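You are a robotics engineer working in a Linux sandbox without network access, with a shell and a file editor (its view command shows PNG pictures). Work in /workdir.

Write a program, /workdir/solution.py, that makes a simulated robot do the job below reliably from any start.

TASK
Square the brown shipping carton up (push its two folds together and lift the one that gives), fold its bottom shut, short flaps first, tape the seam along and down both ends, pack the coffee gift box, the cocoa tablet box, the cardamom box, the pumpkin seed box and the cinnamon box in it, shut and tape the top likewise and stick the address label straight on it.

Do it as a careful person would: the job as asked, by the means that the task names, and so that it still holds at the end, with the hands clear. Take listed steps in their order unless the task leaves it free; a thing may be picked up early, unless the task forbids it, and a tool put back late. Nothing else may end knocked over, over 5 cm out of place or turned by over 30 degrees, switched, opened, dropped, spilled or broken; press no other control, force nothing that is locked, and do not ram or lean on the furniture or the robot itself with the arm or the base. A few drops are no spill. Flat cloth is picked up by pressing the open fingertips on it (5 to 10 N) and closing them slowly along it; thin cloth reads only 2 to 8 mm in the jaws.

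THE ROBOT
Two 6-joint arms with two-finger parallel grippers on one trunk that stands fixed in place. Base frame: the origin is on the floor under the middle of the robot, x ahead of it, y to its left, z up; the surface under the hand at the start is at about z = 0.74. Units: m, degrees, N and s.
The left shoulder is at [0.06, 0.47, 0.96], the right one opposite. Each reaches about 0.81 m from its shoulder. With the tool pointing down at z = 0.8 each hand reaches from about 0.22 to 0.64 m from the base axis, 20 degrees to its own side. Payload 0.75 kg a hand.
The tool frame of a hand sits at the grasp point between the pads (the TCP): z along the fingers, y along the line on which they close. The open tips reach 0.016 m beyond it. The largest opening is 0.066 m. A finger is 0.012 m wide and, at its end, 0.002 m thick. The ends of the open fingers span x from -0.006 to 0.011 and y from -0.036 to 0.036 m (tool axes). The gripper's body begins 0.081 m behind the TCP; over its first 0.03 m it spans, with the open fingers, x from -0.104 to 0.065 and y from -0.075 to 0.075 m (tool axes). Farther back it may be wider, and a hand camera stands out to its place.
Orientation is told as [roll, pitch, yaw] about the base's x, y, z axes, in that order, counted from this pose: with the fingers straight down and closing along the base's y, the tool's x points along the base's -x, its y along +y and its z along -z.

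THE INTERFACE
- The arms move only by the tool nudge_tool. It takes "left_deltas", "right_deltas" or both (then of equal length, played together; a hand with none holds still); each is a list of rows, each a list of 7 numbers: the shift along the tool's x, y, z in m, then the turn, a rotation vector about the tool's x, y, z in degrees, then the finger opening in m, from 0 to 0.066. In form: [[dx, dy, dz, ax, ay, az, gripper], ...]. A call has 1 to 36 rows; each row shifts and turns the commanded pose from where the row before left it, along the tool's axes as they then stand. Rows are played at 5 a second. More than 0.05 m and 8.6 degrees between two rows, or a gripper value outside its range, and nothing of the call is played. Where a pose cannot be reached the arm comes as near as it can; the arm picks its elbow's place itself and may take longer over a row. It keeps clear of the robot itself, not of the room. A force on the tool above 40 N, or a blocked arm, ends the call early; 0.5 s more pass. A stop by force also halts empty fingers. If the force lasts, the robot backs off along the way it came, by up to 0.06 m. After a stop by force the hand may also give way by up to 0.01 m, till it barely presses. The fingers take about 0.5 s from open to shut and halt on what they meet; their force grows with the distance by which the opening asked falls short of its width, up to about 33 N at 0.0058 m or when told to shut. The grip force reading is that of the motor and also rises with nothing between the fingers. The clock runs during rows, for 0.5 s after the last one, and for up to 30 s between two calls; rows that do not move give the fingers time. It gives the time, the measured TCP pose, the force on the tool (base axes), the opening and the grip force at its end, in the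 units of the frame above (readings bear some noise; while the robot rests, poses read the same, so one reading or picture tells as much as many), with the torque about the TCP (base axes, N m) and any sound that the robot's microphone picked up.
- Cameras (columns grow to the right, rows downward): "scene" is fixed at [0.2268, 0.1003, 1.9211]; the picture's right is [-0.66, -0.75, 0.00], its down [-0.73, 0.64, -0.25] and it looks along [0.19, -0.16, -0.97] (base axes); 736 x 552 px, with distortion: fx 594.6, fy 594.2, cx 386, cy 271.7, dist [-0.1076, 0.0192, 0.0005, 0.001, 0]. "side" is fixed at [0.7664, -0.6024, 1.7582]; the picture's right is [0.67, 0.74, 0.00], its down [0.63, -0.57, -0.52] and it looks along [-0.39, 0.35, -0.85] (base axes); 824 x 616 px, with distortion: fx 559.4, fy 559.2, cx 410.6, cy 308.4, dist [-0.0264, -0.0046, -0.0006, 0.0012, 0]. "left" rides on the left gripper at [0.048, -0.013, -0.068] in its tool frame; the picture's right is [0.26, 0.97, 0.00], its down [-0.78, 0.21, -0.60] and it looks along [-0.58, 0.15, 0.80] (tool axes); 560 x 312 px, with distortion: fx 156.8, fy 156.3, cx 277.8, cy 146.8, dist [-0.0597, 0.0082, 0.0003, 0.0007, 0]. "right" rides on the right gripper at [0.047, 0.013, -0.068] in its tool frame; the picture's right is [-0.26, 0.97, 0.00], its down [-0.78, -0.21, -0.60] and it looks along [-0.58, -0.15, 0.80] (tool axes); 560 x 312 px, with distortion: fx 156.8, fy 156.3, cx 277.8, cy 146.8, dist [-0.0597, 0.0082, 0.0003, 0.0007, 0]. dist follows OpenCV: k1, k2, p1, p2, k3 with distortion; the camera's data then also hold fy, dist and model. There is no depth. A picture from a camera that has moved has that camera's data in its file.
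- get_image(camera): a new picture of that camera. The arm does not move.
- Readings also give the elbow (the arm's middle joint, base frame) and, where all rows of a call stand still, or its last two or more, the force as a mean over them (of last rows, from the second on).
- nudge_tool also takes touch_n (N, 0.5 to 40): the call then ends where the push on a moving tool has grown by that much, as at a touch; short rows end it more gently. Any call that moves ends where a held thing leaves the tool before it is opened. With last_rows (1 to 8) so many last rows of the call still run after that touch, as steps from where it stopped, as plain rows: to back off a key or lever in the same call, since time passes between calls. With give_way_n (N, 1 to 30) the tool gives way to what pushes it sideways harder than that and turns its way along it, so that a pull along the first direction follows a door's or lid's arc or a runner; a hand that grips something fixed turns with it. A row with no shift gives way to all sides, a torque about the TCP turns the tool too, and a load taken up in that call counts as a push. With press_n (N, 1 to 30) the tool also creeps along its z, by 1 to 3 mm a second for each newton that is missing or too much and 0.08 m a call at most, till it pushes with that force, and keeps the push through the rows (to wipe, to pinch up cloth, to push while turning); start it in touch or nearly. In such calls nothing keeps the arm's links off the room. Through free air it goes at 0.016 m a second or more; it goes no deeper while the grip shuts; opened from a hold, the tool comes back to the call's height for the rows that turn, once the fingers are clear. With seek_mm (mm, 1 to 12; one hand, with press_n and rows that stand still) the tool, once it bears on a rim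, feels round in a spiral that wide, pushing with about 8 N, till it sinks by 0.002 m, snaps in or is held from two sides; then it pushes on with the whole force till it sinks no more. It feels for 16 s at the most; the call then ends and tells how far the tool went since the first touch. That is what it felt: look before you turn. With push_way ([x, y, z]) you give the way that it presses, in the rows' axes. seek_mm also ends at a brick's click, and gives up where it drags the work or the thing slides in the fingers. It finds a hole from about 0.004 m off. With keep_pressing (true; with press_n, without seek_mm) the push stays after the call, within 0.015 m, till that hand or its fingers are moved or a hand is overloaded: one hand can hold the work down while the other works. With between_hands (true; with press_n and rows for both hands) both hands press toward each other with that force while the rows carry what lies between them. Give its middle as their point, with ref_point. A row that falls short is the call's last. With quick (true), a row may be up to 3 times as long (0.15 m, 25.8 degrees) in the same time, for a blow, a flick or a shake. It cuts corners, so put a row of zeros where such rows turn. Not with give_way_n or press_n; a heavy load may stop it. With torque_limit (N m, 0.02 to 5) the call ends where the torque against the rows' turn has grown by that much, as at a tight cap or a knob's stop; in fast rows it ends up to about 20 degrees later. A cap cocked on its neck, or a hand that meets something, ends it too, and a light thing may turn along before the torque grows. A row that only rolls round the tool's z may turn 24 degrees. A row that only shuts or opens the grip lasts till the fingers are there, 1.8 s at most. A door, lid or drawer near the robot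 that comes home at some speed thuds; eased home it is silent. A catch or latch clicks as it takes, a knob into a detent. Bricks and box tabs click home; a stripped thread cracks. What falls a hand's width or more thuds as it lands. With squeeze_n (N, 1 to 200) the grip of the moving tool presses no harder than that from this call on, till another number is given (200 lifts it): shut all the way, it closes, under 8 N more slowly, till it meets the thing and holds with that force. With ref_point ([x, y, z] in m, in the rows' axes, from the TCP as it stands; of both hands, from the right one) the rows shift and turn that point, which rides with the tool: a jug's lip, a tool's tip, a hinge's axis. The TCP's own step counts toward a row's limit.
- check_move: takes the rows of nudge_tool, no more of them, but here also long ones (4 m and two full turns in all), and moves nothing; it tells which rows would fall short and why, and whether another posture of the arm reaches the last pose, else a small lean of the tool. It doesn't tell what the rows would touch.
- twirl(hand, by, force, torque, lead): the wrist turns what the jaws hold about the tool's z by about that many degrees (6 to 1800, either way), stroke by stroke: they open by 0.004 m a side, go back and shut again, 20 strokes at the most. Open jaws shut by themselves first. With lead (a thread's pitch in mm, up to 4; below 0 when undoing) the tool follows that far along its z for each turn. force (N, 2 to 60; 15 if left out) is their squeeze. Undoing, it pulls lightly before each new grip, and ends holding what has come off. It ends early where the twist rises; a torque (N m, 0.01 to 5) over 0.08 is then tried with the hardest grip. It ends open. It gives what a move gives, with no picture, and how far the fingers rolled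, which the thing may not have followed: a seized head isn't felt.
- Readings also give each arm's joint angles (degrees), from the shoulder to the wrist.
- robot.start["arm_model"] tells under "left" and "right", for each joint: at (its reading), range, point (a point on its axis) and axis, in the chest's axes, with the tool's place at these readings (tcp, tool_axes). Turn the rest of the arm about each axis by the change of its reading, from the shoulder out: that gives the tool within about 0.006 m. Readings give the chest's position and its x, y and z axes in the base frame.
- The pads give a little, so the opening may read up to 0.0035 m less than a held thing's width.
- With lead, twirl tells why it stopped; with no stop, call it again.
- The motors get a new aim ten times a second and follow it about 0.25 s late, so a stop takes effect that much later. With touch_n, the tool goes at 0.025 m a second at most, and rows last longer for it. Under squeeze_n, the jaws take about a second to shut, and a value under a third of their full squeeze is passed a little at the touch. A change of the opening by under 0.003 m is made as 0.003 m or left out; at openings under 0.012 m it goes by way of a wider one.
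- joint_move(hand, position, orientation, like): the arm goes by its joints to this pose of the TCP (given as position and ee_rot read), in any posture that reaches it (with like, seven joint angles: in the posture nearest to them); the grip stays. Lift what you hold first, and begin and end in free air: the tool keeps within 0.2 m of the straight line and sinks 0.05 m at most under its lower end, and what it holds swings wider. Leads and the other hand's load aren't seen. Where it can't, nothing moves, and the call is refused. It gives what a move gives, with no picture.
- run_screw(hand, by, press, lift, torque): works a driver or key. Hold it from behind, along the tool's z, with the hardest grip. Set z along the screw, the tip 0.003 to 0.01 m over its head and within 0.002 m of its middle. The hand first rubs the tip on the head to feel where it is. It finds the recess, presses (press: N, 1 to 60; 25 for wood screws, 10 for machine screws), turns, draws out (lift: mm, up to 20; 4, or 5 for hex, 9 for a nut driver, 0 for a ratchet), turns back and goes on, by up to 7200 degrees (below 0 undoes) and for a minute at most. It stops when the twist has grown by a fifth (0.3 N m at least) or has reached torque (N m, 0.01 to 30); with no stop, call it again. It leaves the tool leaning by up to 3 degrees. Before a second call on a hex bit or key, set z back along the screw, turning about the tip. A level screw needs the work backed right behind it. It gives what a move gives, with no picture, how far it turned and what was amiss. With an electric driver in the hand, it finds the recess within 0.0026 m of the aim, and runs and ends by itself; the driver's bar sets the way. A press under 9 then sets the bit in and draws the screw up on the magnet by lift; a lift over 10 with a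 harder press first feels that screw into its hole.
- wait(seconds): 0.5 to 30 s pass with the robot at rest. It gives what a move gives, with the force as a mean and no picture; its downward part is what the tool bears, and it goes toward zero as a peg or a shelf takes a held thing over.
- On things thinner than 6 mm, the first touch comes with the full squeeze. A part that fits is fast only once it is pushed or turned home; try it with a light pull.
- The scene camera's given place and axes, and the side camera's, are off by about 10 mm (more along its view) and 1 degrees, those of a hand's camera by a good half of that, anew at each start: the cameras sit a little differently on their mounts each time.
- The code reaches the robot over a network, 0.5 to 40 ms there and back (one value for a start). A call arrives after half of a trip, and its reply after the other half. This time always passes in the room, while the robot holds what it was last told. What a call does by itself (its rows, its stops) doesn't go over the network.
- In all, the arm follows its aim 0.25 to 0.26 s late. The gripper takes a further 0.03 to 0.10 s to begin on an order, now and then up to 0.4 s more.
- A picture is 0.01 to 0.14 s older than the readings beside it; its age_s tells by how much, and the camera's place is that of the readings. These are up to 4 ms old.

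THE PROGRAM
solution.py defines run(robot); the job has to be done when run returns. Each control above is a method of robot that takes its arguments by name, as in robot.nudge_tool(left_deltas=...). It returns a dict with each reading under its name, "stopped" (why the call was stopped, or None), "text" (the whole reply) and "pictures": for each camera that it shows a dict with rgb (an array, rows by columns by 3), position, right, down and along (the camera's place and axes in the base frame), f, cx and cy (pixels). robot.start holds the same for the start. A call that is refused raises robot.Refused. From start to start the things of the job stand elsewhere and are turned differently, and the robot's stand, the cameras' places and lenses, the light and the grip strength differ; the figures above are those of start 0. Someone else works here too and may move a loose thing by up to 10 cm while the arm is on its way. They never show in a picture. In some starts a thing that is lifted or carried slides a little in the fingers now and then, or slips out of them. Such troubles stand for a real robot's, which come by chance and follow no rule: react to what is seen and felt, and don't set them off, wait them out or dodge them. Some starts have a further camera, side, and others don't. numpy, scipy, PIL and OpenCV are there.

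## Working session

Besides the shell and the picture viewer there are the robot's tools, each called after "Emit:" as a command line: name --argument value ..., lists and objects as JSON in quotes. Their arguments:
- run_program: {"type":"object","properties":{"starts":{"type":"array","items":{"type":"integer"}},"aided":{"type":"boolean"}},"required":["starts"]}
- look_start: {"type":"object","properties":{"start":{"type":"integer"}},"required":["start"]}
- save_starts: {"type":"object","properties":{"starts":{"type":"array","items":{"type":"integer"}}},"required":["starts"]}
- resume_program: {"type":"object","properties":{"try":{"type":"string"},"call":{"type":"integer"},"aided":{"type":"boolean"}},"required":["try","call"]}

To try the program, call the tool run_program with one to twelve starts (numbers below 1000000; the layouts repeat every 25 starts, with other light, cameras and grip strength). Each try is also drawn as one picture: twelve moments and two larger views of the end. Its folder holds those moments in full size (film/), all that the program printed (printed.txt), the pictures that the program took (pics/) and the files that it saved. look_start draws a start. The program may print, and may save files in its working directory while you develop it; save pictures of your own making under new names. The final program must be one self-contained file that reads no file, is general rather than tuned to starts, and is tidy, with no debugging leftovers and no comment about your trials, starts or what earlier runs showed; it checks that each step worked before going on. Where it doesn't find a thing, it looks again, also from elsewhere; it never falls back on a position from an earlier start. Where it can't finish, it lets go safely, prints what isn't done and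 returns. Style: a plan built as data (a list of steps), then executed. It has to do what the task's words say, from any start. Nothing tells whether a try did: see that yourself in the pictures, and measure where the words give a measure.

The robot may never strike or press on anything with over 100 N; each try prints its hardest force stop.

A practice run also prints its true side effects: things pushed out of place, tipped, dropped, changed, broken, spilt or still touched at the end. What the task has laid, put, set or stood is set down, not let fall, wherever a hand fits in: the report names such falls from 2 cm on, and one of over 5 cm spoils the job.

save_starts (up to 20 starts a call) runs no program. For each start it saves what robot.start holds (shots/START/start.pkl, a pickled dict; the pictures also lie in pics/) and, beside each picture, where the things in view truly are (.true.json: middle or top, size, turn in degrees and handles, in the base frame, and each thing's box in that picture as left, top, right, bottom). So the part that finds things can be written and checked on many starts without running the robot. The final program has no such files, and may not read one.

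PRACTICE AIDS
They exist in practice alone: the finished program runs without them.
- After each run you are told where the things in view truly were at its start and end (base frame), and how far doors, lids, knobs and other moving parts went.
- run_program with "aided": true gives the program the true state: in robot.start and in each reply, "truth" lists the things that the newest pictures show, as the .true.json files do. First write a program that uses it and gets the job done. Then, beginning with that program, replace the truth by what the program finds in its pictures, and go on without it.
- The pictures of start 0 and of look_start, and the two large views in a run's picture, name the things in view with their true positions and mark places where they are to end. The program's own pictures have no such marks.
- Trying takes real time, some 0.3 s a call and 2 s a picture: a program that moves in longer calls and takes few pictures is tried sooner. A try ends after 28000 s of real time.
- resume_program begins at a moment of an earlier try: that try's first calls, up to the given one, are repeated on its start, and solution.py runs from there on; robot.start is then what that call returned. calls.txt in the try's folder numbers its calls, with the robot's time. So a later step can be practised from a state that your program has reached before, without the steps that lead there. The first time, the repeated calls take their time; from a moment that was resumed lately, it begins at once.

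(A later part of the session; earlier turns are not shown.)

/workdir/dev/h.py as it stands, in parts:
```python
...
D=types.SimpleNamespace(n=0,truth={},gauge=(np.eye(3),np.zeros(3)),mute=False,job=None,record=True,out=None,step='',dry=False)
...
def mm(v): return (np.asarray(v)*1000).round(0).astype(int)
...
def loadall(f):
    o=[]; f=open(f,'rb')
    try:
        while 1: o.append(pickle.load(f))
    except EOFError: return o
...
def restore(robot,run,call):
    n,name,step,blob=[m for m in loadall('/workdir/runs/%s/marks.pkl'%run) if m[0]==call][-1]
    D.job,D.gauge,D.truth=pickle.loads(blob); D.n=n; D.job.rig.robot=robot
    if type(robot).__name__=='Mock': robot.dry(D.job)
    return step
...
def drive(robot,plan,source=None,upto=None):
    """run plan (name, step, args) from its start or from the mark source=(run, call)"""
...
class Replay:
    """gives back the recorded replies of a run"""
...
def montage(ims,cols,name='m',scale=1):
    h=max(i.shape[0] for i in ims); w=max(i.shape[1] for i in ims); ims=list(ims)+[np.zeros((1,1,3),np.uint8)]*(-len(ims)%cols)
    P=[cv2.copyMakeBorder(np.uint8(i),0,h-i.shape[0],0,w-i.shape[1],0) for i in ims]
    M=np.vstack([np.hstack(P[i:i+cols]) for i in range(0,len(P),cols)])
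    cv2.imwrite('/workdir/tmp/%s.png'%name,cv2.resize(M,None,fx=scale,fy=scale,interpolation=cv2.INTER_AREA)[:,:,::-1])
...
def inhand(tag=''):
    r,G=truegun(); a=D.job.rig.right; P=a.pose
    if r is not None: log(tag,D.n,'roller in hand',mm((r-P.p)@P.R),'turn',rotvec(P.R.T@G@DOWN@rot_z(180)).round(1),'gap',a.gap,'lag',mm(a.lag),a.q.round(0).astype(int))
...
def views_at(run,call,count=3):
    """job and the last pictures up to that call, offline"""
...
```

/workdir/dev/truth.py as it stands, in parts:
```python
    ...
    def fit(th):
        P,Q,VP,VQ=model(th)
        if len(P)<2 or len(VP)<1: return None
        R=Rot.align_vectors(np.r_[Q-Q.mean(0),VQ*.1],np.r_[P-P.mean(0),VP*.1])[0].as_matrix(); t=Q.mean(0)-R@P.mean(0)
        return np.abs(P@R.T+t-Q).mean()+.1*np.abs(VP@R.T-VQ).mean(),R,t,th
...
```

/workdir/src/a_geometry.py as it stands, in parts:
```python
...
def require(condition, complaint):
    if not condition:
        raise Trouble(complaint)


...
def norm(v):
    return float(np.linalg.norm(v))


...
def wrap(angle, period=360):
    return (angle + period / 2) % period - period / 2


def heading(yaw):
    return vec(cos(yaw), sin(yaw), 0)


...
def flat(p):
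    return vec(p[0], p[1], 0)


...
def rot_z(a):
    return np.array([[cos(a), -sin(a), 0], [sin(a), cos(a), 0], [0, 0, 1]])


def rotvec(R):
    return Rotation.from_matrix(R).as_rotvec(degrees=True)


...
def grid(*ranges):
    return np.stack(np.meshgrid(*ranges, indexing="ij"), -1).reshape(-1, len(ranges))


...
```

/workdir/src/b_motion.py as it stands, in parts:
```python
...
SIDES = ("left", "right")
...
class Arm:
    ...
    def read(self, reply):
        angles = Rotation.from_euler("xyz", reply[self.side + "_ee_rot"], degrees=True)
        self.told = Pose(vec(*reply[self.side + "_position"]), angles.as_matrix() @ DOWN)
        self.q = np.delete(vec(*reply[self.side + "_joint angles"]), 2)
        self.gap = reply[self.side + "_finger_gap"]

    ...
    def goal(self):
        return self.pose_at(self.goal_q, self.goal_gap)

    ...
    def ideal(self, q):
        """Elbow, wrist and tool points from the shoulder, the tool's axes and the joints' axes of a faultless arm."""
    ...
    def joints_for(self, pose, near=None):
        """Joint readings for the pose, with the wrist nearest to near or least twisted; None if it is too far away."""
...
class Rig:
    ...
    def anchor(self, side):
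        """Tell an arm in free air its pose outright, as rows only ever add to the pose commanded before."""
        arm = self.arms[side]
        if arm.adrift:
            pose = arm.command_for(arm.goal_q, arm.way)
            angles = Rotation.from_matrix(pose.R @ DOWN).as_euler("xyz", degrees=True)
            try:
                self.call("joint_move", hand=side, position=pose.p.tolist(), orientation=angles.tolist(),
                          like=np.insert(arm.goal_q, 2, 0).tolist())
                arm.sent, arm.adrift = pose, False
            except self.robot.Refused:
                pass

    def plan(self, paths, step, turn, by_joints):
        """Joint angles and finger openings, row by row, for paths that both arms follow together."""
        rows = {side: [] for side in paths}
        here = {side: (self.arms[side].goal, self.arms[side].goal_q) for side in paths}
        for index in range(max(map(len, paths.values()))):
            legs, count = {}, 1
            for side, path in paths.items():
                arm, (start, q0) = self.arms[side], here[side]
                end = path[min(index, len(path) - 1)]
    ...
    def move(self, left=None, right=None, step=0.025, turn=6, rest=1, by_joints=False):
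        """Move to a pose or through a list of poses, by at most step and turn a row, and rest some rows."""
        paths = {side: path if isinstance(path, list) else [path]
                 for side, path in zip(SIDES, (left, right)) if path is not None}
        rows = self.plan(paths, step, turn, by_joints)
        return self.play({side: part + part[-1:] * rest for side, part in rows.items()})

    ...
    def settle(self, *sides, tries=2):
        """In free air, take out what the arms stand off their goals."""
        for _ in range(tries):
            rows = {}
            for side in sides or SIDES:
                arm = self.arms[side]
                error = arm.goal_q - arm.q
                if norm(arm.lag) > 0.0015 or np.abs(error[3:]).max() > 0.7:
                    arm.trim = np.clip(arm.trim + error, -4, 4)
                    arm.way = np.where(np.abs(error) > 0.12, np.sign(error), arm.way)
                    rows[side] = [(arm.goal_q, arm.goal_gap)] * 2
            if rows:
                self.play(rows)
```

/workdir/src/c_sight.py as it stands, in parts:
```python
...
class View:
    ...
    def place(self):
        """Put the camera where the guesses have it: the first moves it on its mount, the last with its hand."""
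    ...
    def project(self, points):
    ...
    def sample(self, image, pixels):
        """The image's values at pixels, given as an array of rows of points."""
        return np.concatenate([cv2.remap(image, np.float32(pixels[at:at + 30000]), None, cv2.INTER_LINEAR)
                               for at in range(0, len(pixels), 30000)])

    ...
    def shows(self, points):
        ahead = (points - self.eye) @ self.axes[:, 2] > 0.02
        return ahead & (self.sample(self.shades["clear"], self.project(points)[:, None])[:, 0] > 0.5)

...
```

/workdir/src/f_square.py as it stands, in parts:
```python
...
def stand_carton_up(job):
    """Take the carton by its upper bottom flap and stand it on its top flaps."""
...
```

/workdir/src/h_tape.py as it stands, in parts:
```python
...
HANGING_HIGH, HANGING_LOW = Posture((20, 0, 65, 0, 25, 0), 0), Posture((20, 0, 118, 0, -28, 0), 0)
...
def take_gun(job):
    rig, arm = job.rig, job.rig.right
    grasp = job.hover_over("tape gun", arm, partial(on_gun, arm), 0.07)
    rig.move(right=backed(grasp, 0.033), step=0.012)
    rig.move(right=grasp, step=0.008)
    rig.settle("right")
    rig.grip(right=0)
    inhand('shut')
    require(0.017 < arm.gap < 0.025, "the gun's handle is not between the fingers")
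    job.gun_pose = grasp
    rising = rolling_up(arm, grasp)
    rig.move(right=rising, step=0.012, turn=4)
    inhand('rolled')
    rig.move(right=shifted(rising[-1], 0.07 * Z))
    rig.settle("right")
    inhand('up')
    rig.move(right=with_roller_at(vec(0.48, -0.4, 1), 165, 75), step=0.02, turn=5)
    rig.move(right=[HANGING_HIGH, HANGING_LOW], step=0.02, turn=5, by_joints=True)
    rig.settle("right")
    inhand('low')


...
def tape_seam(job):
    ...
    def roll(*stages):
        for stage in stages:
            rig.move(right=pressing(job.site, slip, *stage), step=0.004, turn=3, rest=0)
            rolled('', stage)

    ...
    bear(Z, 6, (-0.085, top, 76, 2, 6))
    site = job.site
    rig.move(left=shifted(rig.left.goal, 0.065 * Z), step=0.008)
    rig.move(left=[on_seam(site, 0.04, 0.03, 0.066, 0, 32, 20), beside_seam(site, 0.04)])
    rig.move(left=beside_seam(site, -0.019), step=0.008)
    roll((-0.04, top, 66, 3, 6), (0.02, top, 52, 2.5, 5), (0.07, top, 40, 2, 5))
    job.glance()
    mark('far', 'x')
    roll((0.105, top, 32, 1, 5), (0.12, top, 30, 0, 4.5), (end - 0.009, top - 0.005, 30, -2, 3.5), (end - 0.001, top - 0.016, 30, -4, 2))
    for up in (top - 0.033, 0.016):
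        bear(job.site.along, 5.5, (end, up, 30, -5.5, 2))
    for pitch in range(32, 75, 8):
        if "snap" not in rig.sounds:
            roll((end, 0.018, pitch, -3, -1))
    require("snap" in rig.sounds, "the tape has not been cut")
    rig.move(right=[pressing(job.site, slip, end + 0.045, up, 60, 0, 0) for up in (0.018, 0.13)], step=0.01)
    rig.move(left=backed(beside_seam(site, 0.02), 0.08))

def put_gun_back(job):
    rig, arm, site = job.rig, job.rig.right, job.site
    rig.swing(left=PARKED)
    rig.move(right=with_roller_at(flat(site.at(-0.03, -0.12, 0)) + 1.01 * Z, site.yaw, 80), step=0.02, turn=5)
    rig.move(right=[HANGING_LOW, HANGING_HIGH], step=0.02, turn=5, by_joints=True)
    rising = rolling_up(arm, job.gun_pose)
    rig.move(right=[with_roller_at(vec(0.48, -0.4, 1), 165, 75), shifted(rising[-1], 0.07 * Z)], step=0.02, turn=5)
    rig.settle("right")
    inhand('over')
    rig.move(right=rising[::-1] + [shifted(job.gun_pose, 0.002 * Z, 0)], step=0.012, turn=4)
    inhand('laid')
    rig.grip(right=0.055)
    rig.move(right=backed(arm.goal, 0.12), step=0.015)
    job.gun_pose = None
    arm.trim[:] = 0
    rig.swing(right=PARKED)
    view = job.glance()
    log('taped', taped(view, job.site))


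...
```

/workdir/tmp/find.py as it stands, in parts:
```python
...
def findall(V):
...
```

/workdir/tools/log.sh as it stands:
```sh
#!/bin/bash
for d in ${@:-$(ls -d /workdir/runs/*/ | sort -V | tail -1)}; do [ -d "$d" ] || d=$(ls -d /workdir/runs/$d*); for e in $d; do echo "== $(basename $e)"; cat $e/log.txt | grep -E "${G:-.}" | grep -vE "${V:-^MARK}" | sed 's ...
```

```bash
cd /workdir; grep MARK runs/084_start11/log.txt | head -5; cat > tmp/v.py <<'E'
exec(open('/workdir/dev/h.py').read())
R=Replay('084_start11',47); restore(R,'084_start11',47); D.record=False
c=Rig.call
def call2(s,name,**kw):
    r=c(s,name,**kw); a=s.right
    if 'right_deltas' in kw:
        d=np.array(kw['right_deltas']); print(D.n,'rows',len(d),'max',np.abs(d[:,:3]).max().round(3),np.abs(d[:,3:6]).max().round(1),'sent',mm(a.sent.p),'told',mm(a.told.p),'goal',mm(a.goal.p),'rot',rotvec(a.told.R.T@a.sent.R).round(1),'q',a.q.round(0),'gq',a.goal_q.round(0),a.trim.round(1))
    return r
Rig.call=call2
stand_carton_up(D.job)
E
python tmp/v.py
```

```text
MARK 0 survey
MARK 31 open
MARK 47 stand
MARK 59 square
MARK 74 shorts
48 rows 33 max 0.031 5.8 sent [309   2 860] told [308   2 858] goal [307  10 856] rot [0.3 0.1 0.1] q [  70.   26.  112.   70.  -24. -115.] gq [  70.   26.  112.   70.  -24. -115.] [ 0.1  0.3 -0.2  0.2  0.1 -0.2]
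49 rows 2 max 0.005 0.9 sent [313  -1 860] told [312  -2 857] goal [307  10 856] rot [ 0.5 -0.2  0.2] q [  70.   27.  112.   71.  -24. -115.] gq [  70.   26.  112.   70.  -24. -115.] [-0.2  0.2 -0.1  0.2  0.1 -0.1]
50 rows 2 max 0.013 2.0 sent [309   6 878] told [308   1 857] goal [307  10 856] rot [ 1.7 -1.8  0.6] q [  70.   27.  112.   71.  -24. -115.] gq [  70.   26.  112.   70.  -24. -115.] [ 0.1  0.  -0.1 -0.7  0.1  0.5]
51 rows 18 max 0.025 2.8 sent [399  41 939] told [395  37 906] goal [395  46 909] rot [ 2.8 -1.3  1.6] q [  64.   32.   97.   70.  -25. -129.] gq [  64.   31.   97.   71.  -25. -129.] [ 0.1  0.  -0.1 -0.7  0.1  0.5]
pinch 0.0026 51  th=19 o [473 156 795] yaw=3.1 tilt=24 bb=-7 lag [-2  2  7] [-2  1 -5]
52 rows 30 max 0.013 4.1 sent [ 458   61 1027] told [ 453   63 1020] goal [ 450   68 1014] rot [ 1.1 -0.7  0.1] q [ 46.  38.  53.  36.  51. -63.] gq [ 45.  39.  54.  37.  50. -64.] [ 0.1  0.  -0.1 -0.7  0.1  0.5]
hang 52  th=43 c [414 101 894] yaw=93.7 tilt=17 bb=-3 lag [-2  1  7] [-3  2  7]
53 rows 9 max 0.005 0.5 sent [458  61 983] told [ 452   67 1002] goal [451  69 972] rot [-0.6  2.   0.8] q [ 46.  40.  53.  37.  51. -65.] gq [ 45.  42.  54.  37.  51. -65.] [ 0.1  0.  -0.1 -0.7  0.1  0.5]
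up 53  th=26 c [424 103 882] yaw=96.0 tilt=7 bt=-8 lag [-2  1  7] [-4  6 31]
REACH 54
54 rows 5 max 0.0 0.0 sent [458  61 983] told [ 452   68 1002] goal [451  69 972] rot [-0.5  2.2  0.8] q [ 46.  40.  53.  37.  51. -65.] gq [ 45.  42.  54.  37.  51. -65.] [ 0.1  0.  -0.1 -0.7  0.1  0.5]
down 54  th=27 c [429 110 879] yaw=93.1 tilt=4 lag [-2  1  7] [-5  7 32]
55 rows 5 max 0.033 0.7 sent [ 451   -7 1055] told [ 451   -9 1020] goal [ 447    3 1033] rot [0.1 1.7 0.1] q [ 40.  28.  72.  44.  50. -76.] gq [ 40.  29.  65.  38.  56. -68.] [ 0.1  0.  -0.1 -0.7  0.1  0.5]
56 rows 13 max 0.036 4.5 sent [ 290 -360 1099] told [ 291 -365 1061] goal [ 290 -350 1090] rot [0.7 3.2 0.5] q [ 23. -22. 112.   1.  86. -44.] gq [ 27. -19. 103.  -1.  95. -41.] [ 0.1  0.  -0.1 -0.7  0.1  0.5]
  seen 59 [444  68] [74 32 -1 -5 -2 -1] err [-4  0] yaw -0.2 th -0.7 match 0.74 0.66 0.63
```

```bash
cd /workdir; python - <<'E'
s=open('src/b_motion.py').read()
s=s.replace('''            self.sounds += re.findall(r"\\w+", heard)
''','''            self.sounds += re.findall(r"\\w+", heard)
        for side in re.findall(r"(left|right) hand out of reach", reply["text"]):
            self.arms[side].adrift = True
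''')
s=s.replace('''        if arm.adrift:
            pose = arm.command_for''','''        if arm.adrift or np.abs(arm.goal_q - arm.q).max() > 8:
            pose = arm.command_for''')
s=s.replace('''    def plan(self, paths''','''    def leap(self, arm, posture):
        """Go to a posture through a straight wrist, where rows would leave open which way it bends."""
        arm.goal_q = vec(*posture.q)
        self.anchor(arm.side)
        require(np.abs(arm.goal_q - arm.q).max() < 15, f"the {arm.side} arm has not come to its posture")

    def plan(self, paths''')
s=s.replace('''        """In free air, take out what the arms stand off their goals."""
''','''        """In free air, take out what the arms stand off their goals."""
        for side in sides or SIDES:
            self.anchor(side)
''')
open('src/b_motion.py','w').write(s)
s=open('src/h_tape.py').read()
s=s.replace('''    rig.move(right=[HANGING_HIGH, HANGING_LOW], step=0.02, turn=5, by_joints=True)
''','''    rig.move(right=HANGING_HIGH, step=0.02, turn=5, by_joints=True)
    inhand('high')
    rig.leap(arm, HANGING_LOW)
''')
s=s.replace('''    rig.move(right=[HANGING_LOW, HANGING_HIGH], step=0.02, turn=5, by_joints=True)
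''','''    rig.move(right=HANGING_LOW, step=0.02, turn=5, by_joints=True)
    rig.leap(arm, HANGING_HIGH)
''')
s=s.replace('''    roll((0.105, top, 32, 1, 5), (0.12, top, 30, 0, 4.5), (end - 0.009, top - 0.005, 30, -2, 3.5), (end - 0.001, top - 0.016, 30, -4, 2))
    for up in (top - 0.033, 0.016):''','''    roll((0.1, top, 34, 2.5, 5), (0.12, top, 33, 2.5, 4), (end, top - 0.004, 32, 3, 1), (end + 0.004, top - 0.02, 30, 2, 0))
    for up in (top - 0.032, 0.016):''')
open('src/h_tape.py','w').write(s)
E
cat > solution.py <<'E'
exec(open('/workdir/dev/h.py').read())
def run(robot):
    drive(robot,PLAN)
E
python tools/dry2.py tape1,tape2 4 2>&1 | tail -30
```

```text
tape1    l speed    -15 start  4 1364 | rig.move(left=[on_seam(site, 0.04, 0.03, 0.066, 0, 32, 20), beside_sea
```

Emit:
run_program --starts '[4,11]' --aided true

```text
start 4: the program ran to its end; ended at 111 s after 47 calls; force stops 1, the hardest at 40 N; side effects: none; picture: runs/085_start4/film.png
truly, at the start (base frame, m): coffee gift box middle [0.336, 0.305, 0.76], turned -80.0 degrees; brown shipping carton inside top [0.326, 0.098, 0.828], turned -66.0 degrees; cocoa tablet box middle [0.325, 0.413, 0.758], turned -176.0 degrees; cardamom box middle [0.34, 0.523, 0.755], turned 69.0 degrees; pumpkin seed box middle [0.53, -0.422, 0.756], turned -112.0 degrees; cinnamon box middle [0.395, -0.424, 0.754], turned -87.0 degrees; address label middle [0.6, 0.354, 0.815], turned -110.0 degrees; brown shipping carton left top flap middle [0.435, 0.185, 0.749], turned to 0.0 degrees (shut 90.0, open 0.0); brown shipping carton left wall middle [0.353, 0.148, 0.749], turned to 2.0 degrees (shut 90.0, open 0.0); brown shipping carton front top flap middle [0.453, 0.154, 0.742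], turned to 0.0 degrees (shut 90.0, open 0.0); brown shipping carton left bottom flap middle [0.271, 0.112, 0.749], turned to 0.0 degrees (shut 90.0, open 0.0); brown shipping carton back bottom flap middle [0.35, -0.077, 0.752], turned to 0.0 degrees (shut 90.0, open 0.0); brown shipping carton right bottom flap middle [0.367, -0.108, 0.745], turned to -0.0 degrees (shut 90.0, open 0.0); brown shipping carton front bottom flap middle [0.281, 0.078, 0.742], turned to 0.0 degrees (shut 90.0, open 0.0); brown shipping carton back wall middle [0.436, -0.039, 0.752], turned to 178.0 degrees (shut 90.0, open 0.0); label feeder middle [0.624, 0.345, 0.777], turned -110.0 degrees
truly, at the end (base frame, m): coffee gift box middle [0.336, 0.305, 0.76], turned -80.0 degrees; brown shipping carton inside top [0.385, 0.044, 0.844], turned -66.0 degrees; cocoa tablet box middle [0.325, 0.413, 0.758], turned -176.0 degrees; cardamom box middle [0.34, 0.523, 0.755], turned 69.0 degrees; pumpkin seed box middle [0.53, -0.422, 0.756], turned -112.0 degrees; cinnamon box middle [0.395, -0.424, 0.754], turned -87.0 degrees; address label middle [0.6, 0.354, 0.815], turned -110.0 degrees; brown shipping carton right bottom flap middle [0.428, -0.17, 0.788], turned to 0.8 degrees (shut 90.0, open 0.0); red tape gun middle [0.453, -0.265, 0.769], turned -11.0 degrees; brown shipping carton back bottom flap middle [0.411, -0.139, 0.79], turned to -0.5 degrees (shut 90.0, open 0.0); brown shipping carton left wall middle [0.415, 0.084, 0.76], turned to 2.0 degrees (shut 90.0, open 0.0); brown shipping carton left bottom flap middle [0.333, 0.048, 0.761], turned to 0.1 degrees (shut 90.0, open 0.0); brown shipping carton left top flap middle [0.497, 0.12, 0.759], turned to -0.4 degrees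 (shut 90.0, open 0.0)
truly, parts that move: brown shipping carton left top flap turns from 90 (shut) to 0 (open) degrees: 0 at the start, -0.4 to 0 on the way, -0.4 at the end; brown shipping carton left wall turns from 90 (shut) to 0 (open) degrees: 2 at the start, 2 to 2.1 on the way, 2 at the end; brown shipping carton front top flap turns from 90 (shut) to 0 (open) degrees: 0 at the start, 0 to 0.8 on the way, 0.8 at the end; brown shipping carton left bottom flap turns from 90 (shut) to 0 (open) degrees: 0 at the start, 0 to 0.1 on the way, 0.1 at the end; brown shipping carton back bottom flap turns from 90 (shut) to 0 (open) degrees: 0 at the start, -0.5 to 0 on the way, -0.5 at the end; brown shipping carton right bottom flap turns from 90 (shut) to 0 (open) degrees: -0 at the start, -0 to 0.8 on the way, 0.8 at the end; brown shipping carton front bottom flap turns from 90 (shut) to 0 (open) degrees: 0 at the start, 0 to 0.2 on the way, 0.2 at the end; brown shipping carton back wall turns from 90 (shut) to 0 (open) degrees: 178 at the start, 177.9 to 178 on the way, 178 at the end

start 11: the program ran to its end; ended at 312 s after 141 calls; force stops 1, the hardest at 40 N; side effects: enc carton back bottom is still touched; enc carton front bottom is still touched; enc gun is still touched; picture: runs/085_start11/film.png
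truly, at the start (base frame, m): coffee gift box middle [0.41, 0.563, 0.76], turned 61.0 degrees; brown shipping carton inside top [0.303, 0.176, 0.828], turned -88.0 degrees; cocoa tablet box middle [0.394, 0.373, 0.758], turned -125.0 degrees; cardamom box middle [0.296, 0.504, 0.755], turned -51.0 degrees; pumpkin seed box middle [0.347, -0.315, 0.756], turned 26.0 degrees; cinnamon box middle [0.487, -0.362, 0.754], turned -65.0 degrees; address label middle [0.62, 0.387, 0.815], turned -88.0 degrees; brown shipping carton left wall middle [0.346, 0.212, 0.749], turned to 2.0 degrees (shut 90.0, open 0.0); brown shipping carton left top flap middle [0.436, 0.216, 0.749], turned to 0.0 degrees (shut 90.0, open 0.0); brown shipping carton left bottom flap middle [0.256, 0.209, 0.749], turned to 0.0 degrees (shut 90.0, open 0.0); brown shipping carton front top flap middle [0.441, 0.181, 0.742], turned to 0.0 degrees (shut 90.0, open 0.0); brown shipping carton front bottom flap middle [0.254, 0.174, 0.742], turned to 0.0 degrees (shut 90.0, open 0.0); label feeder middle [0.646, 0.388, 0.777], turned -88.0 degrees; red tape gun middle [0.458, -0.19, 0.769], turned 0.0 degrees
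truly, at the end (base frame, m): brown shipping carton middle [0.399, -0.08, 0.876], turned -21.0 degrees; coffee gift box middle [0.41, 0.563, 0.76], turned 61.0 degrees; brown shipping carton inside top [0.431, 0.001, 0.921], turned -21.0 degrees; cocoa tablet box middle [0.394, 0.373, 0.758], turned -125.0 degrees; cardamom box middle [0.296, 0.504, 0.755], turned -51.0 degrees; pumpkin seed box middle [0.347, -0.315, 0.756], turned 26.0 degrees; cinnamon box middle [0.487, -0.362, 0.754], turned -65.0 degrees; address label middle [0.62, 0.387, 0.815], turned -88.0 degrees; brown shipping carton left bottom flap middle [0.355, 0.032, 0.922], turned to 91.3 degrees (shut 90.0, open 0.0); brown shipping carton back bottom flap middle [0.441, 0.044, 0.927], turned to 90.3 degrees (shut 90.0, open 0.0); brown shipping carton front bottom flap middle [0.415, -0.04, 0.927], turned to 90.3 degrees (shut 90.0, open 0.0); red tape gun middle [0.529, -0.038, 1.089], turned -14.0 degrees; brown shipping carton left wall middle [0.314, 0.046, 0.876], turned to 92.1 degrees (shut 90.0, open 0.0); brown shipping carton back wall middle [0.456, 0.084, 0.876], turned to 87.9 degrees (shut 90.0, open 0.0); brown shipping carton left top flap middle [0.313, 0.047, 0.786], turned to -1.1 degrees (shut 90.0, open 0.0); brown shipping carton back top flap middle [0.456, 0.083, 0.783], turned to 0.7 degrees (shut 90.0, open 0.0)
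truly, parts that move: brown shipping carton left wall turns from 90 (shut) to 0 (open) degrees: 2 at the start, 2 to 135 on the way, 92.1 at the end; brown shipping carton left top flap turns from 90 (shut) to 0 (open) degrees: 0 at the start, -1.3 to 0 on the way, -1.1 at the end; brown shipping carton left bottom flap turns from 90 (shut) to 0 (open) degrees: 0 at the start, -0.7 to 170.2 on the way, 91.3 at the end; brown shipping carton front top flap turns from 90 (shut) to 0 (open) degrees: 0 at the start, -0.2 to 6.7 on the way, 3.4 at the end; brown shipping carton front bottom flap turns from 90 (shut) to 0 (open) degrees: 0 at the start, -2.2 to 90.3 on the way, 90.3 at the end; brown shipping carton back top flap turns from 90 (shut) to 0 (open) degrees: 0 at the start, -8.7 to 1.1 on the way, 0.7 at the end; brown shipping carton right top flap turns from 90 (shut) to 0 (open) degrees: -0 at the start, -0 to 1.6 on the way, 1 at the end; brown shipping carton back wall turns from 90 (shut) to 0 (open) degrees: 178 at the start, 45 to 178 on the way, 87.9 at the end
```

```bash
cd /workdir; W=190 tools/log.sh 085_start4 | tail -12; G='push|lift|STOP|top|back' W=190 tools/log.sh 084_start4 | head -6;  W=190 tools/log.sh 085_start11 | sed -n '6,60p'
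```

```text
 right [0.3 -0.1 0. -0.1 -1.7 0.6] [-1 0 0] [-0. 0.5] [-11 -9 11]
done 9s 31 STALE th=2 o [369 118 742] yaw=24.1 lag [-1 -1 5] [-1 1 1]
push 37 | [305 223 739] lag [-2 3 -1] F [4 -1 -3] | [478 -155 740] lag [8 -10 -1] F [6 -4 7]
lift 38 | [304 227 739] lag [-4 7 -3] F [0 8 -1] | [477 -148 777] lag [20 -33 -13] F [4 -18 -6]
lift 38 th=2 o [371 122 753] yaw=24.1 tilt=5 lag [-4 7 -3] [20 -33 -13]
STOP 39 stopped in row 12 (left hand): the force on the tool passed its limit at 40 N (the reading
top 39 th=2 o [375 116 769] yaw=23.8 tilt=13 lag [0 1 0] [0 0 0]
STOP 40 stopped in row 13 (right hand): the arm was blocked (hand on something outside); the comma
back 40 th=2 o [435 51 805] yaw=22.5 tilt=19 lag [0 1 0] [0 0 0]
 seen 47 [433 53] [24 12] err [2 -1] yaw -0.0 th 10.5 match 0.66 0.60 0.45
TROUBLE 47 open the carton has stayed flat
at 47 th=2 o [432 54 758] yaw=24.1 tilt=7 lag [-2 2 8] [-1 -2 6]
== 084_start4
push 37 | [306 223 738] lag [-2 3 -2] F [2 0 -2] | [479 -154 741] lag [8 -10 0] F [3 -4 4]
lift 38 | [304 227 739] lag [-3 7 -3] F [0 8 0] | [478 -147 779] lag [21 -32 -11] F [5 -19 -5]
lift 38 th=2 o [371 123 754] yaw=24.0 tilt=5 lag [-3 7 -3] [21 -32 -11]
STOP 39 stopped in row 12 (left hand): the force on the tool passed its limit at 40 N (the reading
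top 39 th=2 o [377 112 770] yaw=23.9 tilt=14 lag [-1 0 0] [0 0 0]
push 36 | [326 309 739] lag [1 6 -1] F [1 10 14] | [351 -105 740] lag [6 -9 -1] F [3 -7 3]
lift 37 | [327 316 739] lag [3 13 -3] F [6 21 -1] | [357 -95 768] lag [14 -30 -21] F [0 -31 -4]
lift 37 th=11 o [350 194 743] yaw=3.6 tilt=1 lag [3 13 -3] [14 -30 -21]
STOP 38 stopped in row 35 (right hand): the force on the tool passed its limit at 40 N (the readin
top 38 th=89 o [451 64 773] yaw=3.0 tilt=15 lag [0 1 0] [0 0 1]
back 39 th=26 o [438 143 742] yaw=2.5 lag [3 -4 7] [3 4 11]
 seen 46 [436 144] [2 27] err [-2 1] yaw -0.2 th 0.4 match 0.80 0.74 0.74
done 1s 46 th=26 o [438 143 742] yaw=2.6 lag [-3 2 5] [-2 -2 3]
pinch 0.0026 50 th=18 o [475 158 796] yaw=2.0 tilt=25 bb=-7 lag [-2 1 7] [-2 0 -6]
hang 51 th=41 c [419 109 897] yaw=94.2 tilt=19 bb=-5 lag [-2 1 7] [-2 1 10]
up 52 th=29 c [423 113 887] yaw=96.7 tilt=13 bt=-9 lag [-2 1 7] [-7 8 38]
down 53 th=29 c [438 125 880] yaw=84.6 tilt=6 lag [-2 1 7] [1 1 9]
 seen 58 [445 103] [78 29 -1 -3 -3 0] err [-2 1] yaw -0.0 th -0.5 match 0.77 0.75 0.61
done 1s 58 th=30 c [447 102 876] yaw=78.2 lag [-2 1 7] [0 -1 0]
stage 64 th=84 c [420 24 887] yaw=95.5 tilt=7 lag [-3 0 -2] [1 -3 -5]
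stage 65 th=135 c [420 23 887] yaw=91.7 tilt=7 lb=5 lag [-2 -1 0] [3 -5 -6]
stage 66 th=87 c [416 23 886] yaw=94.3 tilt=5 lag [0 0 -7] [-2 -2 -1]
 seen 73 [413 23] [96 86 -2 -3 -1 0] err [-3 0] yaw -0.4 th -0.3 match 0.81 0.58 0.43
done 1s 73 th=87 c [416 23 876] yaw=95.9 lag [0 -3 -1] [-2 0 -2]
in 78 th=88 c [414 24 876] yaw=95.8 lb=82 rb=81 lag [0 0 3] [2 -1 5]
out 80 th=87 c [413 24 876] yaw=95.8 lb=40 rb=40 lag [1 -1 -5] [2 0 -4]
deep 85 th=84 c [410 23 876] yaw=90.6 bb=-3 lb=170 rb=168 lag [-6 -8 -1] [-4 9 13]
 seen 91 [413 23] [89 88 -4 -4 99 95] err [-2 0] yaw -0.0 th -0.0 match 0.88 0.78 0.66
done 1s 91 th=88 c [415 24 876] yaw=89.1 bb=-4 lb=98 rb=98 lag [-1 0 0] [-2 -1 2]
 seen 104 [429 17] [157 90 -3 -2 86 89] err [-3 0] yaw -0.4 th 0.4 match 0.89 0.64 0.42
done 1s 104 th=90 c [432 17 876] yaw=157.6 lb=91 lag [2 0 -1] [1 0 1]
long 109 th=88 c [433 12 876] yaw=158.2 bb=90 fb=87 lb=91 rb=90 ft=3 lag [6 2 9] [2 -1 14]
tips [5 -9 6]
done 0s 114 th=92 c [428 11 876] yaw=159.4 bb=90 fb=90 lb=91 rb=90 lag [4 -8 32] [-1 -2 -1]
 over 117 tape [370 -200] 1 err [2 -1] 0.5 match 0.78
shut 121 roller in hand [183 27 -3] turn [0. 0.2 -0.3] gap 0.0219 lag [0 -1 0] [37 35 98 0 46 -144]
rolled 122 roller in hand [178 24 -16] turn [0.9 5.3 0.2] gap 0.0219 lag [2 -1 2] [0 32 115 89 89 -173]
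up 125 roller in hand [179 22 -14] turn [0.8 4.5 0.1] gap 0.0219 lag [-1 -1 1] [0 22 115 88 89 -161]
high 127 roller in hand [178 22 -1] turn [0.7 3.5 -0.6] gap 0.0219 lag [0 1 -2] [20 0 64 0 26 0]
low 130 roller in hand [178 25 -4] turn [0.6 3.5 -0.2] gap 0.0219 lag [-1 0 1] [20 0 118 -1 -28 0]
done 0s 130 th=92 c [428 11 876] yaw=159.4 bb=90 fb=90 lb=91 rb=90 lag [5 -8 32] [-1 0 1]
 seen 133 [426 12] [158 92 90 90 90 90] err [-2 1] yaw -1.6 th -0.1 match 0.90
measured [190 24 -9] ['0.28', '0.60'] 134 roller in hand [180 21 -7] turn [0.6 3.3 0.1] gap 0.0219 lag [0 0 0] [25 34 58 -89 -43 83]
 137 want [-142 4] 84 true [-143 -6 -1] al 85 ax [3 0] lag [-13 -4 -14] slid [-2 0] 1.6 fl 90 90 rips 0
 138 want [-142 49] 82 true [-141 -2 53] al 83 ax [3 0] lag [-11 -1 -16] slid [-2 0] 1.6 fl 90 90 rips 0
 139 want [-137 66] 80 true [-117 4 72] al 85 ax [2 -1] lag [-4 3 -12] slid [-2 0] 1.6 fl 90 90 rips 0
 140 want [-124 73] 78 true [-112 3 70] al 82 ax [2 -1] lag [-4 3 -13] slid [-2 0] 1.6 fl 90 90 rips 0
 141 want [-100 73] 76 true [-91 5 71] al 79 ax [2 -2] lag [-5 0 -1] slid [-2 0] 1.6 fl 90 90 rips 1
TROUBLE 141 tape1 the tape has not caught on the carton
at 141 th=92 c [428 11 876] yaw=159.4 bb=90 fb=90 lb=91 rb=90 lag [5 -8 32] [4 -1 -1]
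```

```bash
cd /workdir; cat > tmp/v.py <<'E'
exec(open('/workdir/dev/h.py').read())
job,V=views_at('085_start11',117,1)
v=V[0]; g=job.loose['tape gun']; fit([(v,g)],[g],(14,7,3))
ims=[]
for z in (0.742,0.769,0.795):
    P=grid(np.arange(.1,-.08,-.00025),np.arange(0.04,.29,.00025))[:,::-1]
    W=g.centre+P[:,:1]*heading(g.yaw)+P[:,1:]*heading(g.yaw+90)+z*Z
    im=v.sample(v.rgb,v.project(W).reshape(720,-1,3)[...,:2] if 0 else v.project(W).reshape(720,-1,2))
    im=np.uint8(np.clip(im*1.3,0,255)).copy()
    for x in np.arange(.05,.29,.01): cv2.line(im,(int((x-.04)*4000),0),(int((x-.04)*4000),8 if round(x*100)%5 else 720),(255,255,255),1)
    for y in np.arange(-.07,.1,.01): cv2.line(im,(0,int((.1-y)*4000)),(8 if round(y*100)%5 else 1000,int((.1-y)*4000)),(255,255,255),1)
    ims.append(im)
montage([ims[0],ims[2]],1,scale=.7)
for run,ns in (('085_start11',(136,137,138,139,140,141)),('084_start4',(140,141,142,143)),('069',(138,139,140)),('077',(347,348,349))):
    for n,k,r in loadall(glob.glob('runs/%s*/replies.pkl'%run)[0]):
        if n in ns and r and 'right_position' in r: print(run,n,vec(*r['right_contact_force']).round(0),r['right_ft_torque'],re.findall('heard.*',r['text']))
E
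python tmp/v.py
```

```text
085_start11 136 [-13.  -6.  -4.] [0.07, 0.17, -0.14] []
085_start11 137 [16.  5. -8.] [-0.32, -0.59, 0.17] []
085_start11 138 [  7.   0. -10.] [-0.03, -0.6, 0.23] []
085_start11 139 [10.  5. -8.] [0.2, 0.09, 0.23] []
085_start11 140 [14.  7. -6.] [0.0, 0.1, 0.11] []
085_start11 141 [11.  7. -0.] [-0.06, 0.02, 0.11] ['heard: rip']
084_start4 140 [-2. -2. -7.] [0.07, 0.07, 0.29] []
084_start4 141 [19.  4. -7.] [-0.32, -0.71, 0.22] []
084_start4 142 [  9.  -1. -10.] [-0.21, -0.7, 0.3] ['heard: rip, rip']
084_start4 143 [12.  6. -6.] [0.17, 0.08, 0.18] []
069 138 [ 1.  0. -8.] [-0.01, 0.12, -0.08] []
069 139 [17.  4. -8.] [-0.14, -0.81, 0.32] ['heard: rip']
069 140 [  4.  -2. -11.] [0.02, -0.76, 0.28] ['heard: rip, rip']
077 347 [-2.  0.  0.] [-0.16, 0.17, -0.18] []
077 348 [ 17.   3. -11.] [-0.16, -0.77, 0.19] ['heard: rip']
077 349 [  4.  -3. -12.] [-0.07, -0.69, 0.18] ['heard: rip, rip']
```

View /workdir/tmp/m.png

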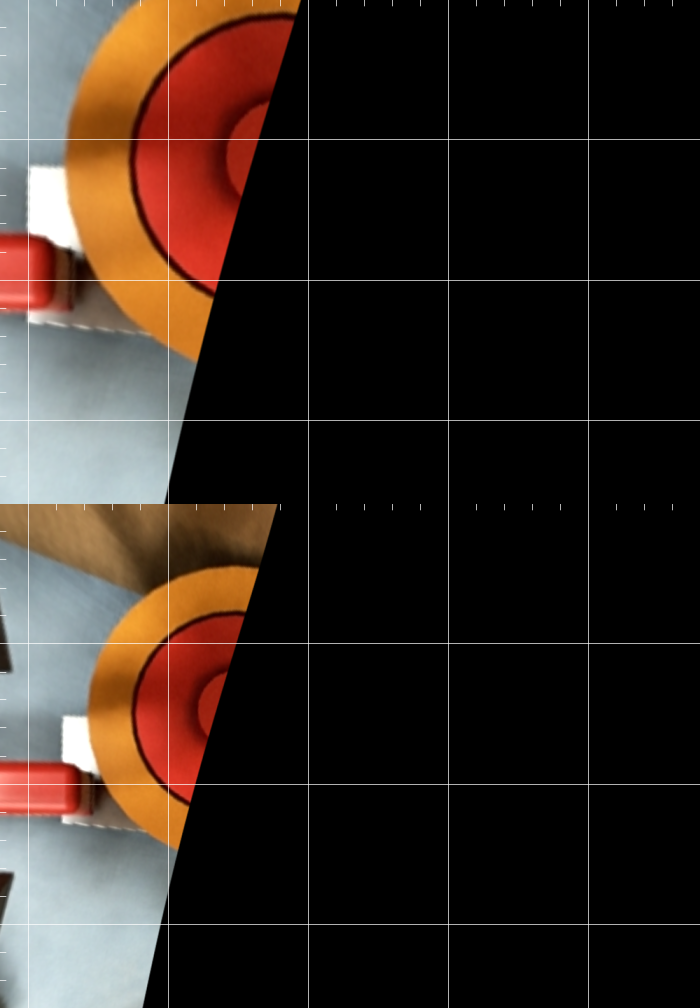

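```bash
cd /workdir; cat > tmp/v.py <<'E'
exec(open('/workdir/dev/h.py').read())
ims=[]
for call in (72,103,110):
    job,V=views_at('085_start11',call+1,3) if call<110 else views_at('085_start11',31,14)
    g=job.loose['tape gun']
    for v in V:
        v.place(); h=g.centre+.2*heading(g.yaw)+.77*Z
        if v.shows(h[None])[0]:
            d=norm(h-v.eye)/v.focal[0]; print(call,v.arm and v.arm.side,'%.1f mm/px'%(d*1000),mm((v.eye-h)@rot_z(g.yaw)))
            ims.append((d,v,g.value.copy()))
ims.sort(key=lambda t:t[0]); out=[]
for d,v,gv in ims[:4]:
    P=grid(np.arange(.09,-.08,-.0004),np.arange(0.04,.29,.0004))[:,::-1]; n=len(np.arange(.09,-.08,-.0004))
    W=flat(gv)+P[:,:1]*heading(gv[2])+P[:,1:]*heading(gv[2]+90)+.769*Z
    im=np.uint8(np.clip(v.sample(v.rgb,v.project(W).reshape(n,-1,2))*1.2,0,255)).copy()
    for x in np.arange(.05,.29,.05): cv2.line(im,(int((x-.04)*2500),0),(int((x-.04)*2500),720),(255,255,255),1)
    for y in np.arange(-.05,.1,.05): cv2.line(im,(0,int((.09-y)*2500)),(1000,int((.09-y)*2500)),(255,255,255),1)
    out.append(im)
montage(out,2)
E
python tmp/v.py
```

```text
72 None 2.4 mm/px [-401  -87 1115]
72 left 4.7 mm/px [-302  552  390]
72 right 3.4 mm/px [-314 -183  391]
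103 None 2.4 mm/px [-401  -87 1115]
103 left 4.7 mm/px [-299  555  389]
103 right 3.4 mm/px [-311 -183  393]
110 None 2.5 mm/px [-478 -289 1130]
110 left 3.4 mm/px [-303  374  243]
110 left 2.4 mm/px [-289   71  236]
110 left 2.9 mm/px [-368  210  170]
110 left 3.0 mm/px [-375  -46  284]
110 right 3.4 mm/px [-302 -376  241]
110 right 2.4 mm/px [-288  -70  235]
110 right 2.9 mm/px [-368 -212  168]
110 right 3.0 mm/px [-373   46  284]
110 None 2.5 mm/px [-478 -289 1130]
```

View /workdir/tmp/m.png

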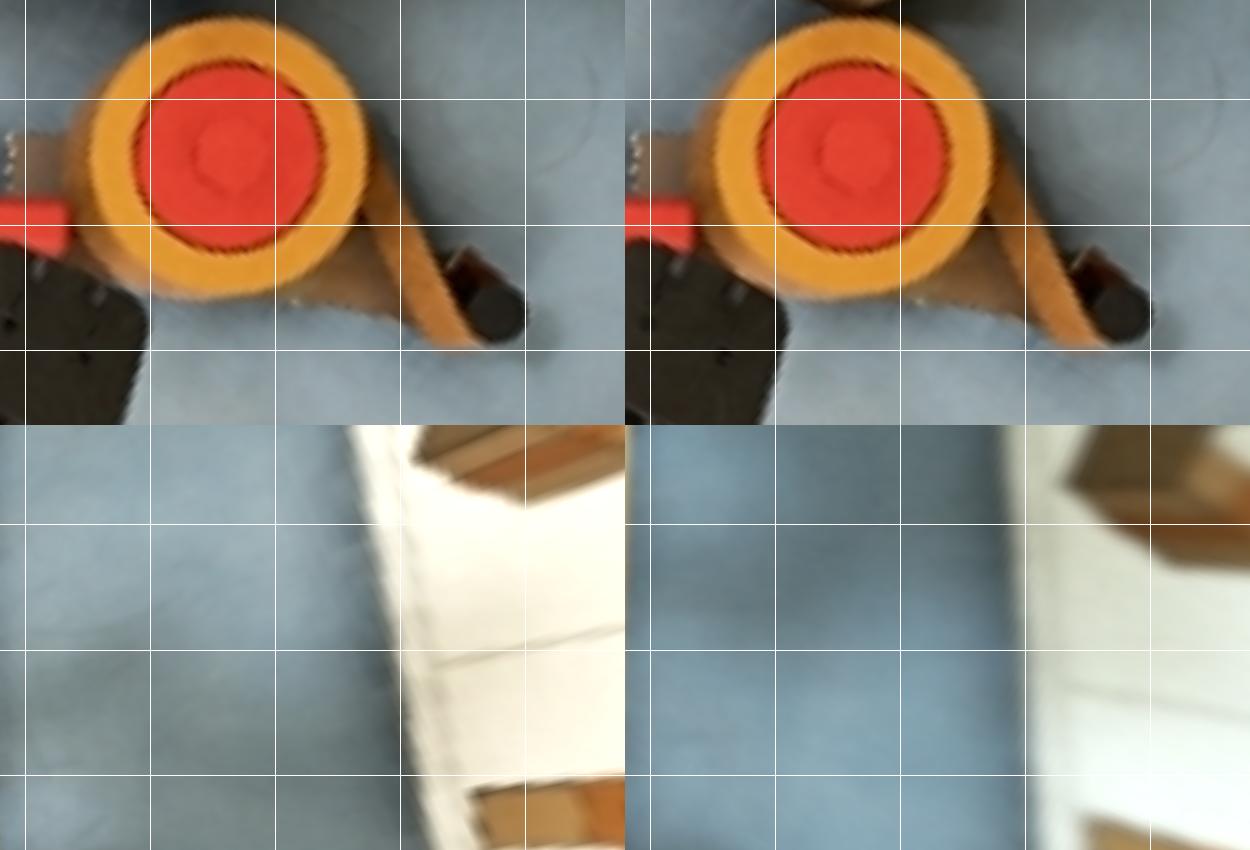

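```bash
cd /workdir; cat > tmp/v.py <<'E'
exec(open('/workdir/dev/h.py').read())
rows=[]
c=Rig.call
def call2(s,name,**kw):
    r=c(s,name,**kw)
    if name=='nudge_tool' and not r['stopped']:
        for side,a in s.arms.items():
            if a.adrift: continue
            # commanded joints in the ideal model
            b=Arm(side); qc=b.joints_for(a.sent,a.q); qm=b.joints_for(a.told,a.q)
            if qc is None or qm is None or abs(a.q[4])<12: continue
            (e,w,t),R,ax=a.ideal(qm); hubs=np.array([0*Z,0*Z,e,w,w,w])
            F=vec(*r[side+'_contact_force']); T=vec(*r[side+'_ft_torque'])
            tau=np.cross(ax,t-hubs)@F+ax@T
            rows.append((wrap(qc-qm),tau,np.cross(ax,w-hubs)[:,2],np.cross(ax,t-w)[:,2],a.gap,D.n,side))
    return r
Rig.call=call2
R=Replay('085_start11',0); D.out=open(os.devnull,'w'); drive(R,PLAN)
dq=np.array([r[0] for r in rows]); tau=np.array([r[1] for r in rows]); lw=np.array([r[2] for r in rows]); lh=np.array([r[3] for r in rows])
free=np.array([not(r[6]=='right' and r[5]>120) for r in rows])
print(len(rows))
for j in range(6):
    A=np.c_[-tau[:,j],lw[:,j],lh[:,j]][free]; x=np.linalg.lstsq(A,dq[free,j],rcond=None)[0]
    print(j+1,'deg/Nm %.3f'%x[0],'kp %.0f'%(57.3/x[0]),'sag',x[1:].round(2),'res %.3f'%np.std(A@x-dq[free,j]),'range',np.abs(dq[free,j]).max().round(1),'fric Nm %.2f'%(FRICTION[j]/x[0]))
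E
python tmp/v.py
```

```text
196
1 deg/Nm 0.248 kp 231 sag [0. 0.] res 0.223 range 3.0 fric Nm 0.61
2 deg/Nm 0.270 kp 212 sag [1.64 3.02] res 0.821 range 3.5 fric Nm 2.96
3 deg/Nm 0.150 kp 381 sag [ 1.12 -0.3 ] res 0.348 range 1.6 fric Nm 2.40
4 deg/Nm 0.743 kp 77 sag [0.   2.66] res 0.247 range 3.0 fric Nm 0.16
5 deg/Nm 0.020 kp 2861 sag [0.   1.07] res 0.294 range 1.3 fric Nm 8.49
6 deg/Nm 3.400 kp 17 sag [ 0. -0.] res 0.294 range 1.8 fric Nm 0.06
```

```bash
cd /workdir; cat >> tmp/v.py <<'E'
net=dq+0
for r,d,t,a,b in zip(rows,dq,tau,lw,lh):
    d=d-SAG_WRIST*a-SAG_HAND*b
    if r[5] in (36,37,52,109,110,112,114,137,138) and np.abs(d).max()>1: print(r[5],r[6],d.round(2),(-t).round(1))
for j in range(6):
    d=dq[:,j]-SAG_WRIST[j]*lw[:,j]-SAG_HAND[j]*lh[:,j]; ok=free
    s=np.sum(d[ok]*-tau[ok,j])/np.sum(tau[ok,j]**2); s2=np.sum(d[ok]**2)/np.sum(d[ok]*-tau[ok,j]); print(j+1,'%.3f %.3f'%(s,s2))
E
python tmp/v.py | tail -22
```

```text
6 deg/Nm 3.400 kp 17 sag [ 0. -0.] res 0.294 range 1.8 fric Nm 0.06
36 left [ 0.7   0.82  0.16  1.2  -0.05 -0.38] [2.7 3.3 0.4 0.7 0.  0.1]
36 right [ 0.96 -0.42  0.31  1.52 -1.3  -0.37] [ 2.9  0.5 -0.8  0.9 -0.6  0.2]
37 left [ 2.   -1.04  0.02  1.11  0.15  0.36] [ 6.7 -0.6 -1.2  1.5  2.  -0.1]
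37 right [ 3.04 -2.29 -1.44  2.93 -1.11  1.55] [ 8.9 -5.6 -9.5  3.6 -3.6  0.5]
52 right [-0.94  3.49  0.23 -1.17  1.    0.21] [-3.3  8.8  4.7 -1.6 -0.1  0.2]
109 left [ 0.6   1.81  0.58  0.56  0.1  -0.22] [ 1.4  6.7  5.1  0.7  1.2 -0. ]
109 right [ 0.35  1.89  0.48  0.14 -0.03 -0.34] [ 0.9  4.6  3.4 -0.   0.9  0. ]
110 left [ 0.65  0.61  1.42  0.78  0.24 -0.27] [ 1.4  4.7  7.4  1.   2.4 -0. ]
110 right [-1.27  0.67  0.73 -0.92 -0.26 -0.44] [-3.   5.2  6.2 -1.3  2.  -0. ]
112 left [-0.05  2.97  0.7   1.08 -0.04  0.62] [ 1.3  8.4  3.5  1.1 -1.   0.1]
114 left [-0.05  3.34  1.51  1.56 -0.04  0.68] [-0.7 11.7  9.1  2.2  0.5  0.2]
137 left [ 0.01  3.35  1.5   1.39 -0.02  0.94] [-0.1 11.8  8.   2.1  0.   0.3]
137 right [ 1.1  -2.35  0.31  0.88 -0.22  1.81] [ 4.2 -6.6 -1.2  0.4 -3.1  0.7]
138 left [ 0.01  3.35  1.5   1.39 -0.02  0.94] [-0.  11.7  8.1  2.2  0.1  0.3]
138 right [ 0.88 -2.67 -0.35  0.61 -0.02  2.14] [ 2.4 -6.9 -3.5  1.2 -1.7  0.6]
1 0.248 0.376
2 0.286 0.401
3 0.157 0.206
4 0.714 0.823
5 0.020 1.525
6 3.400 5.406
```

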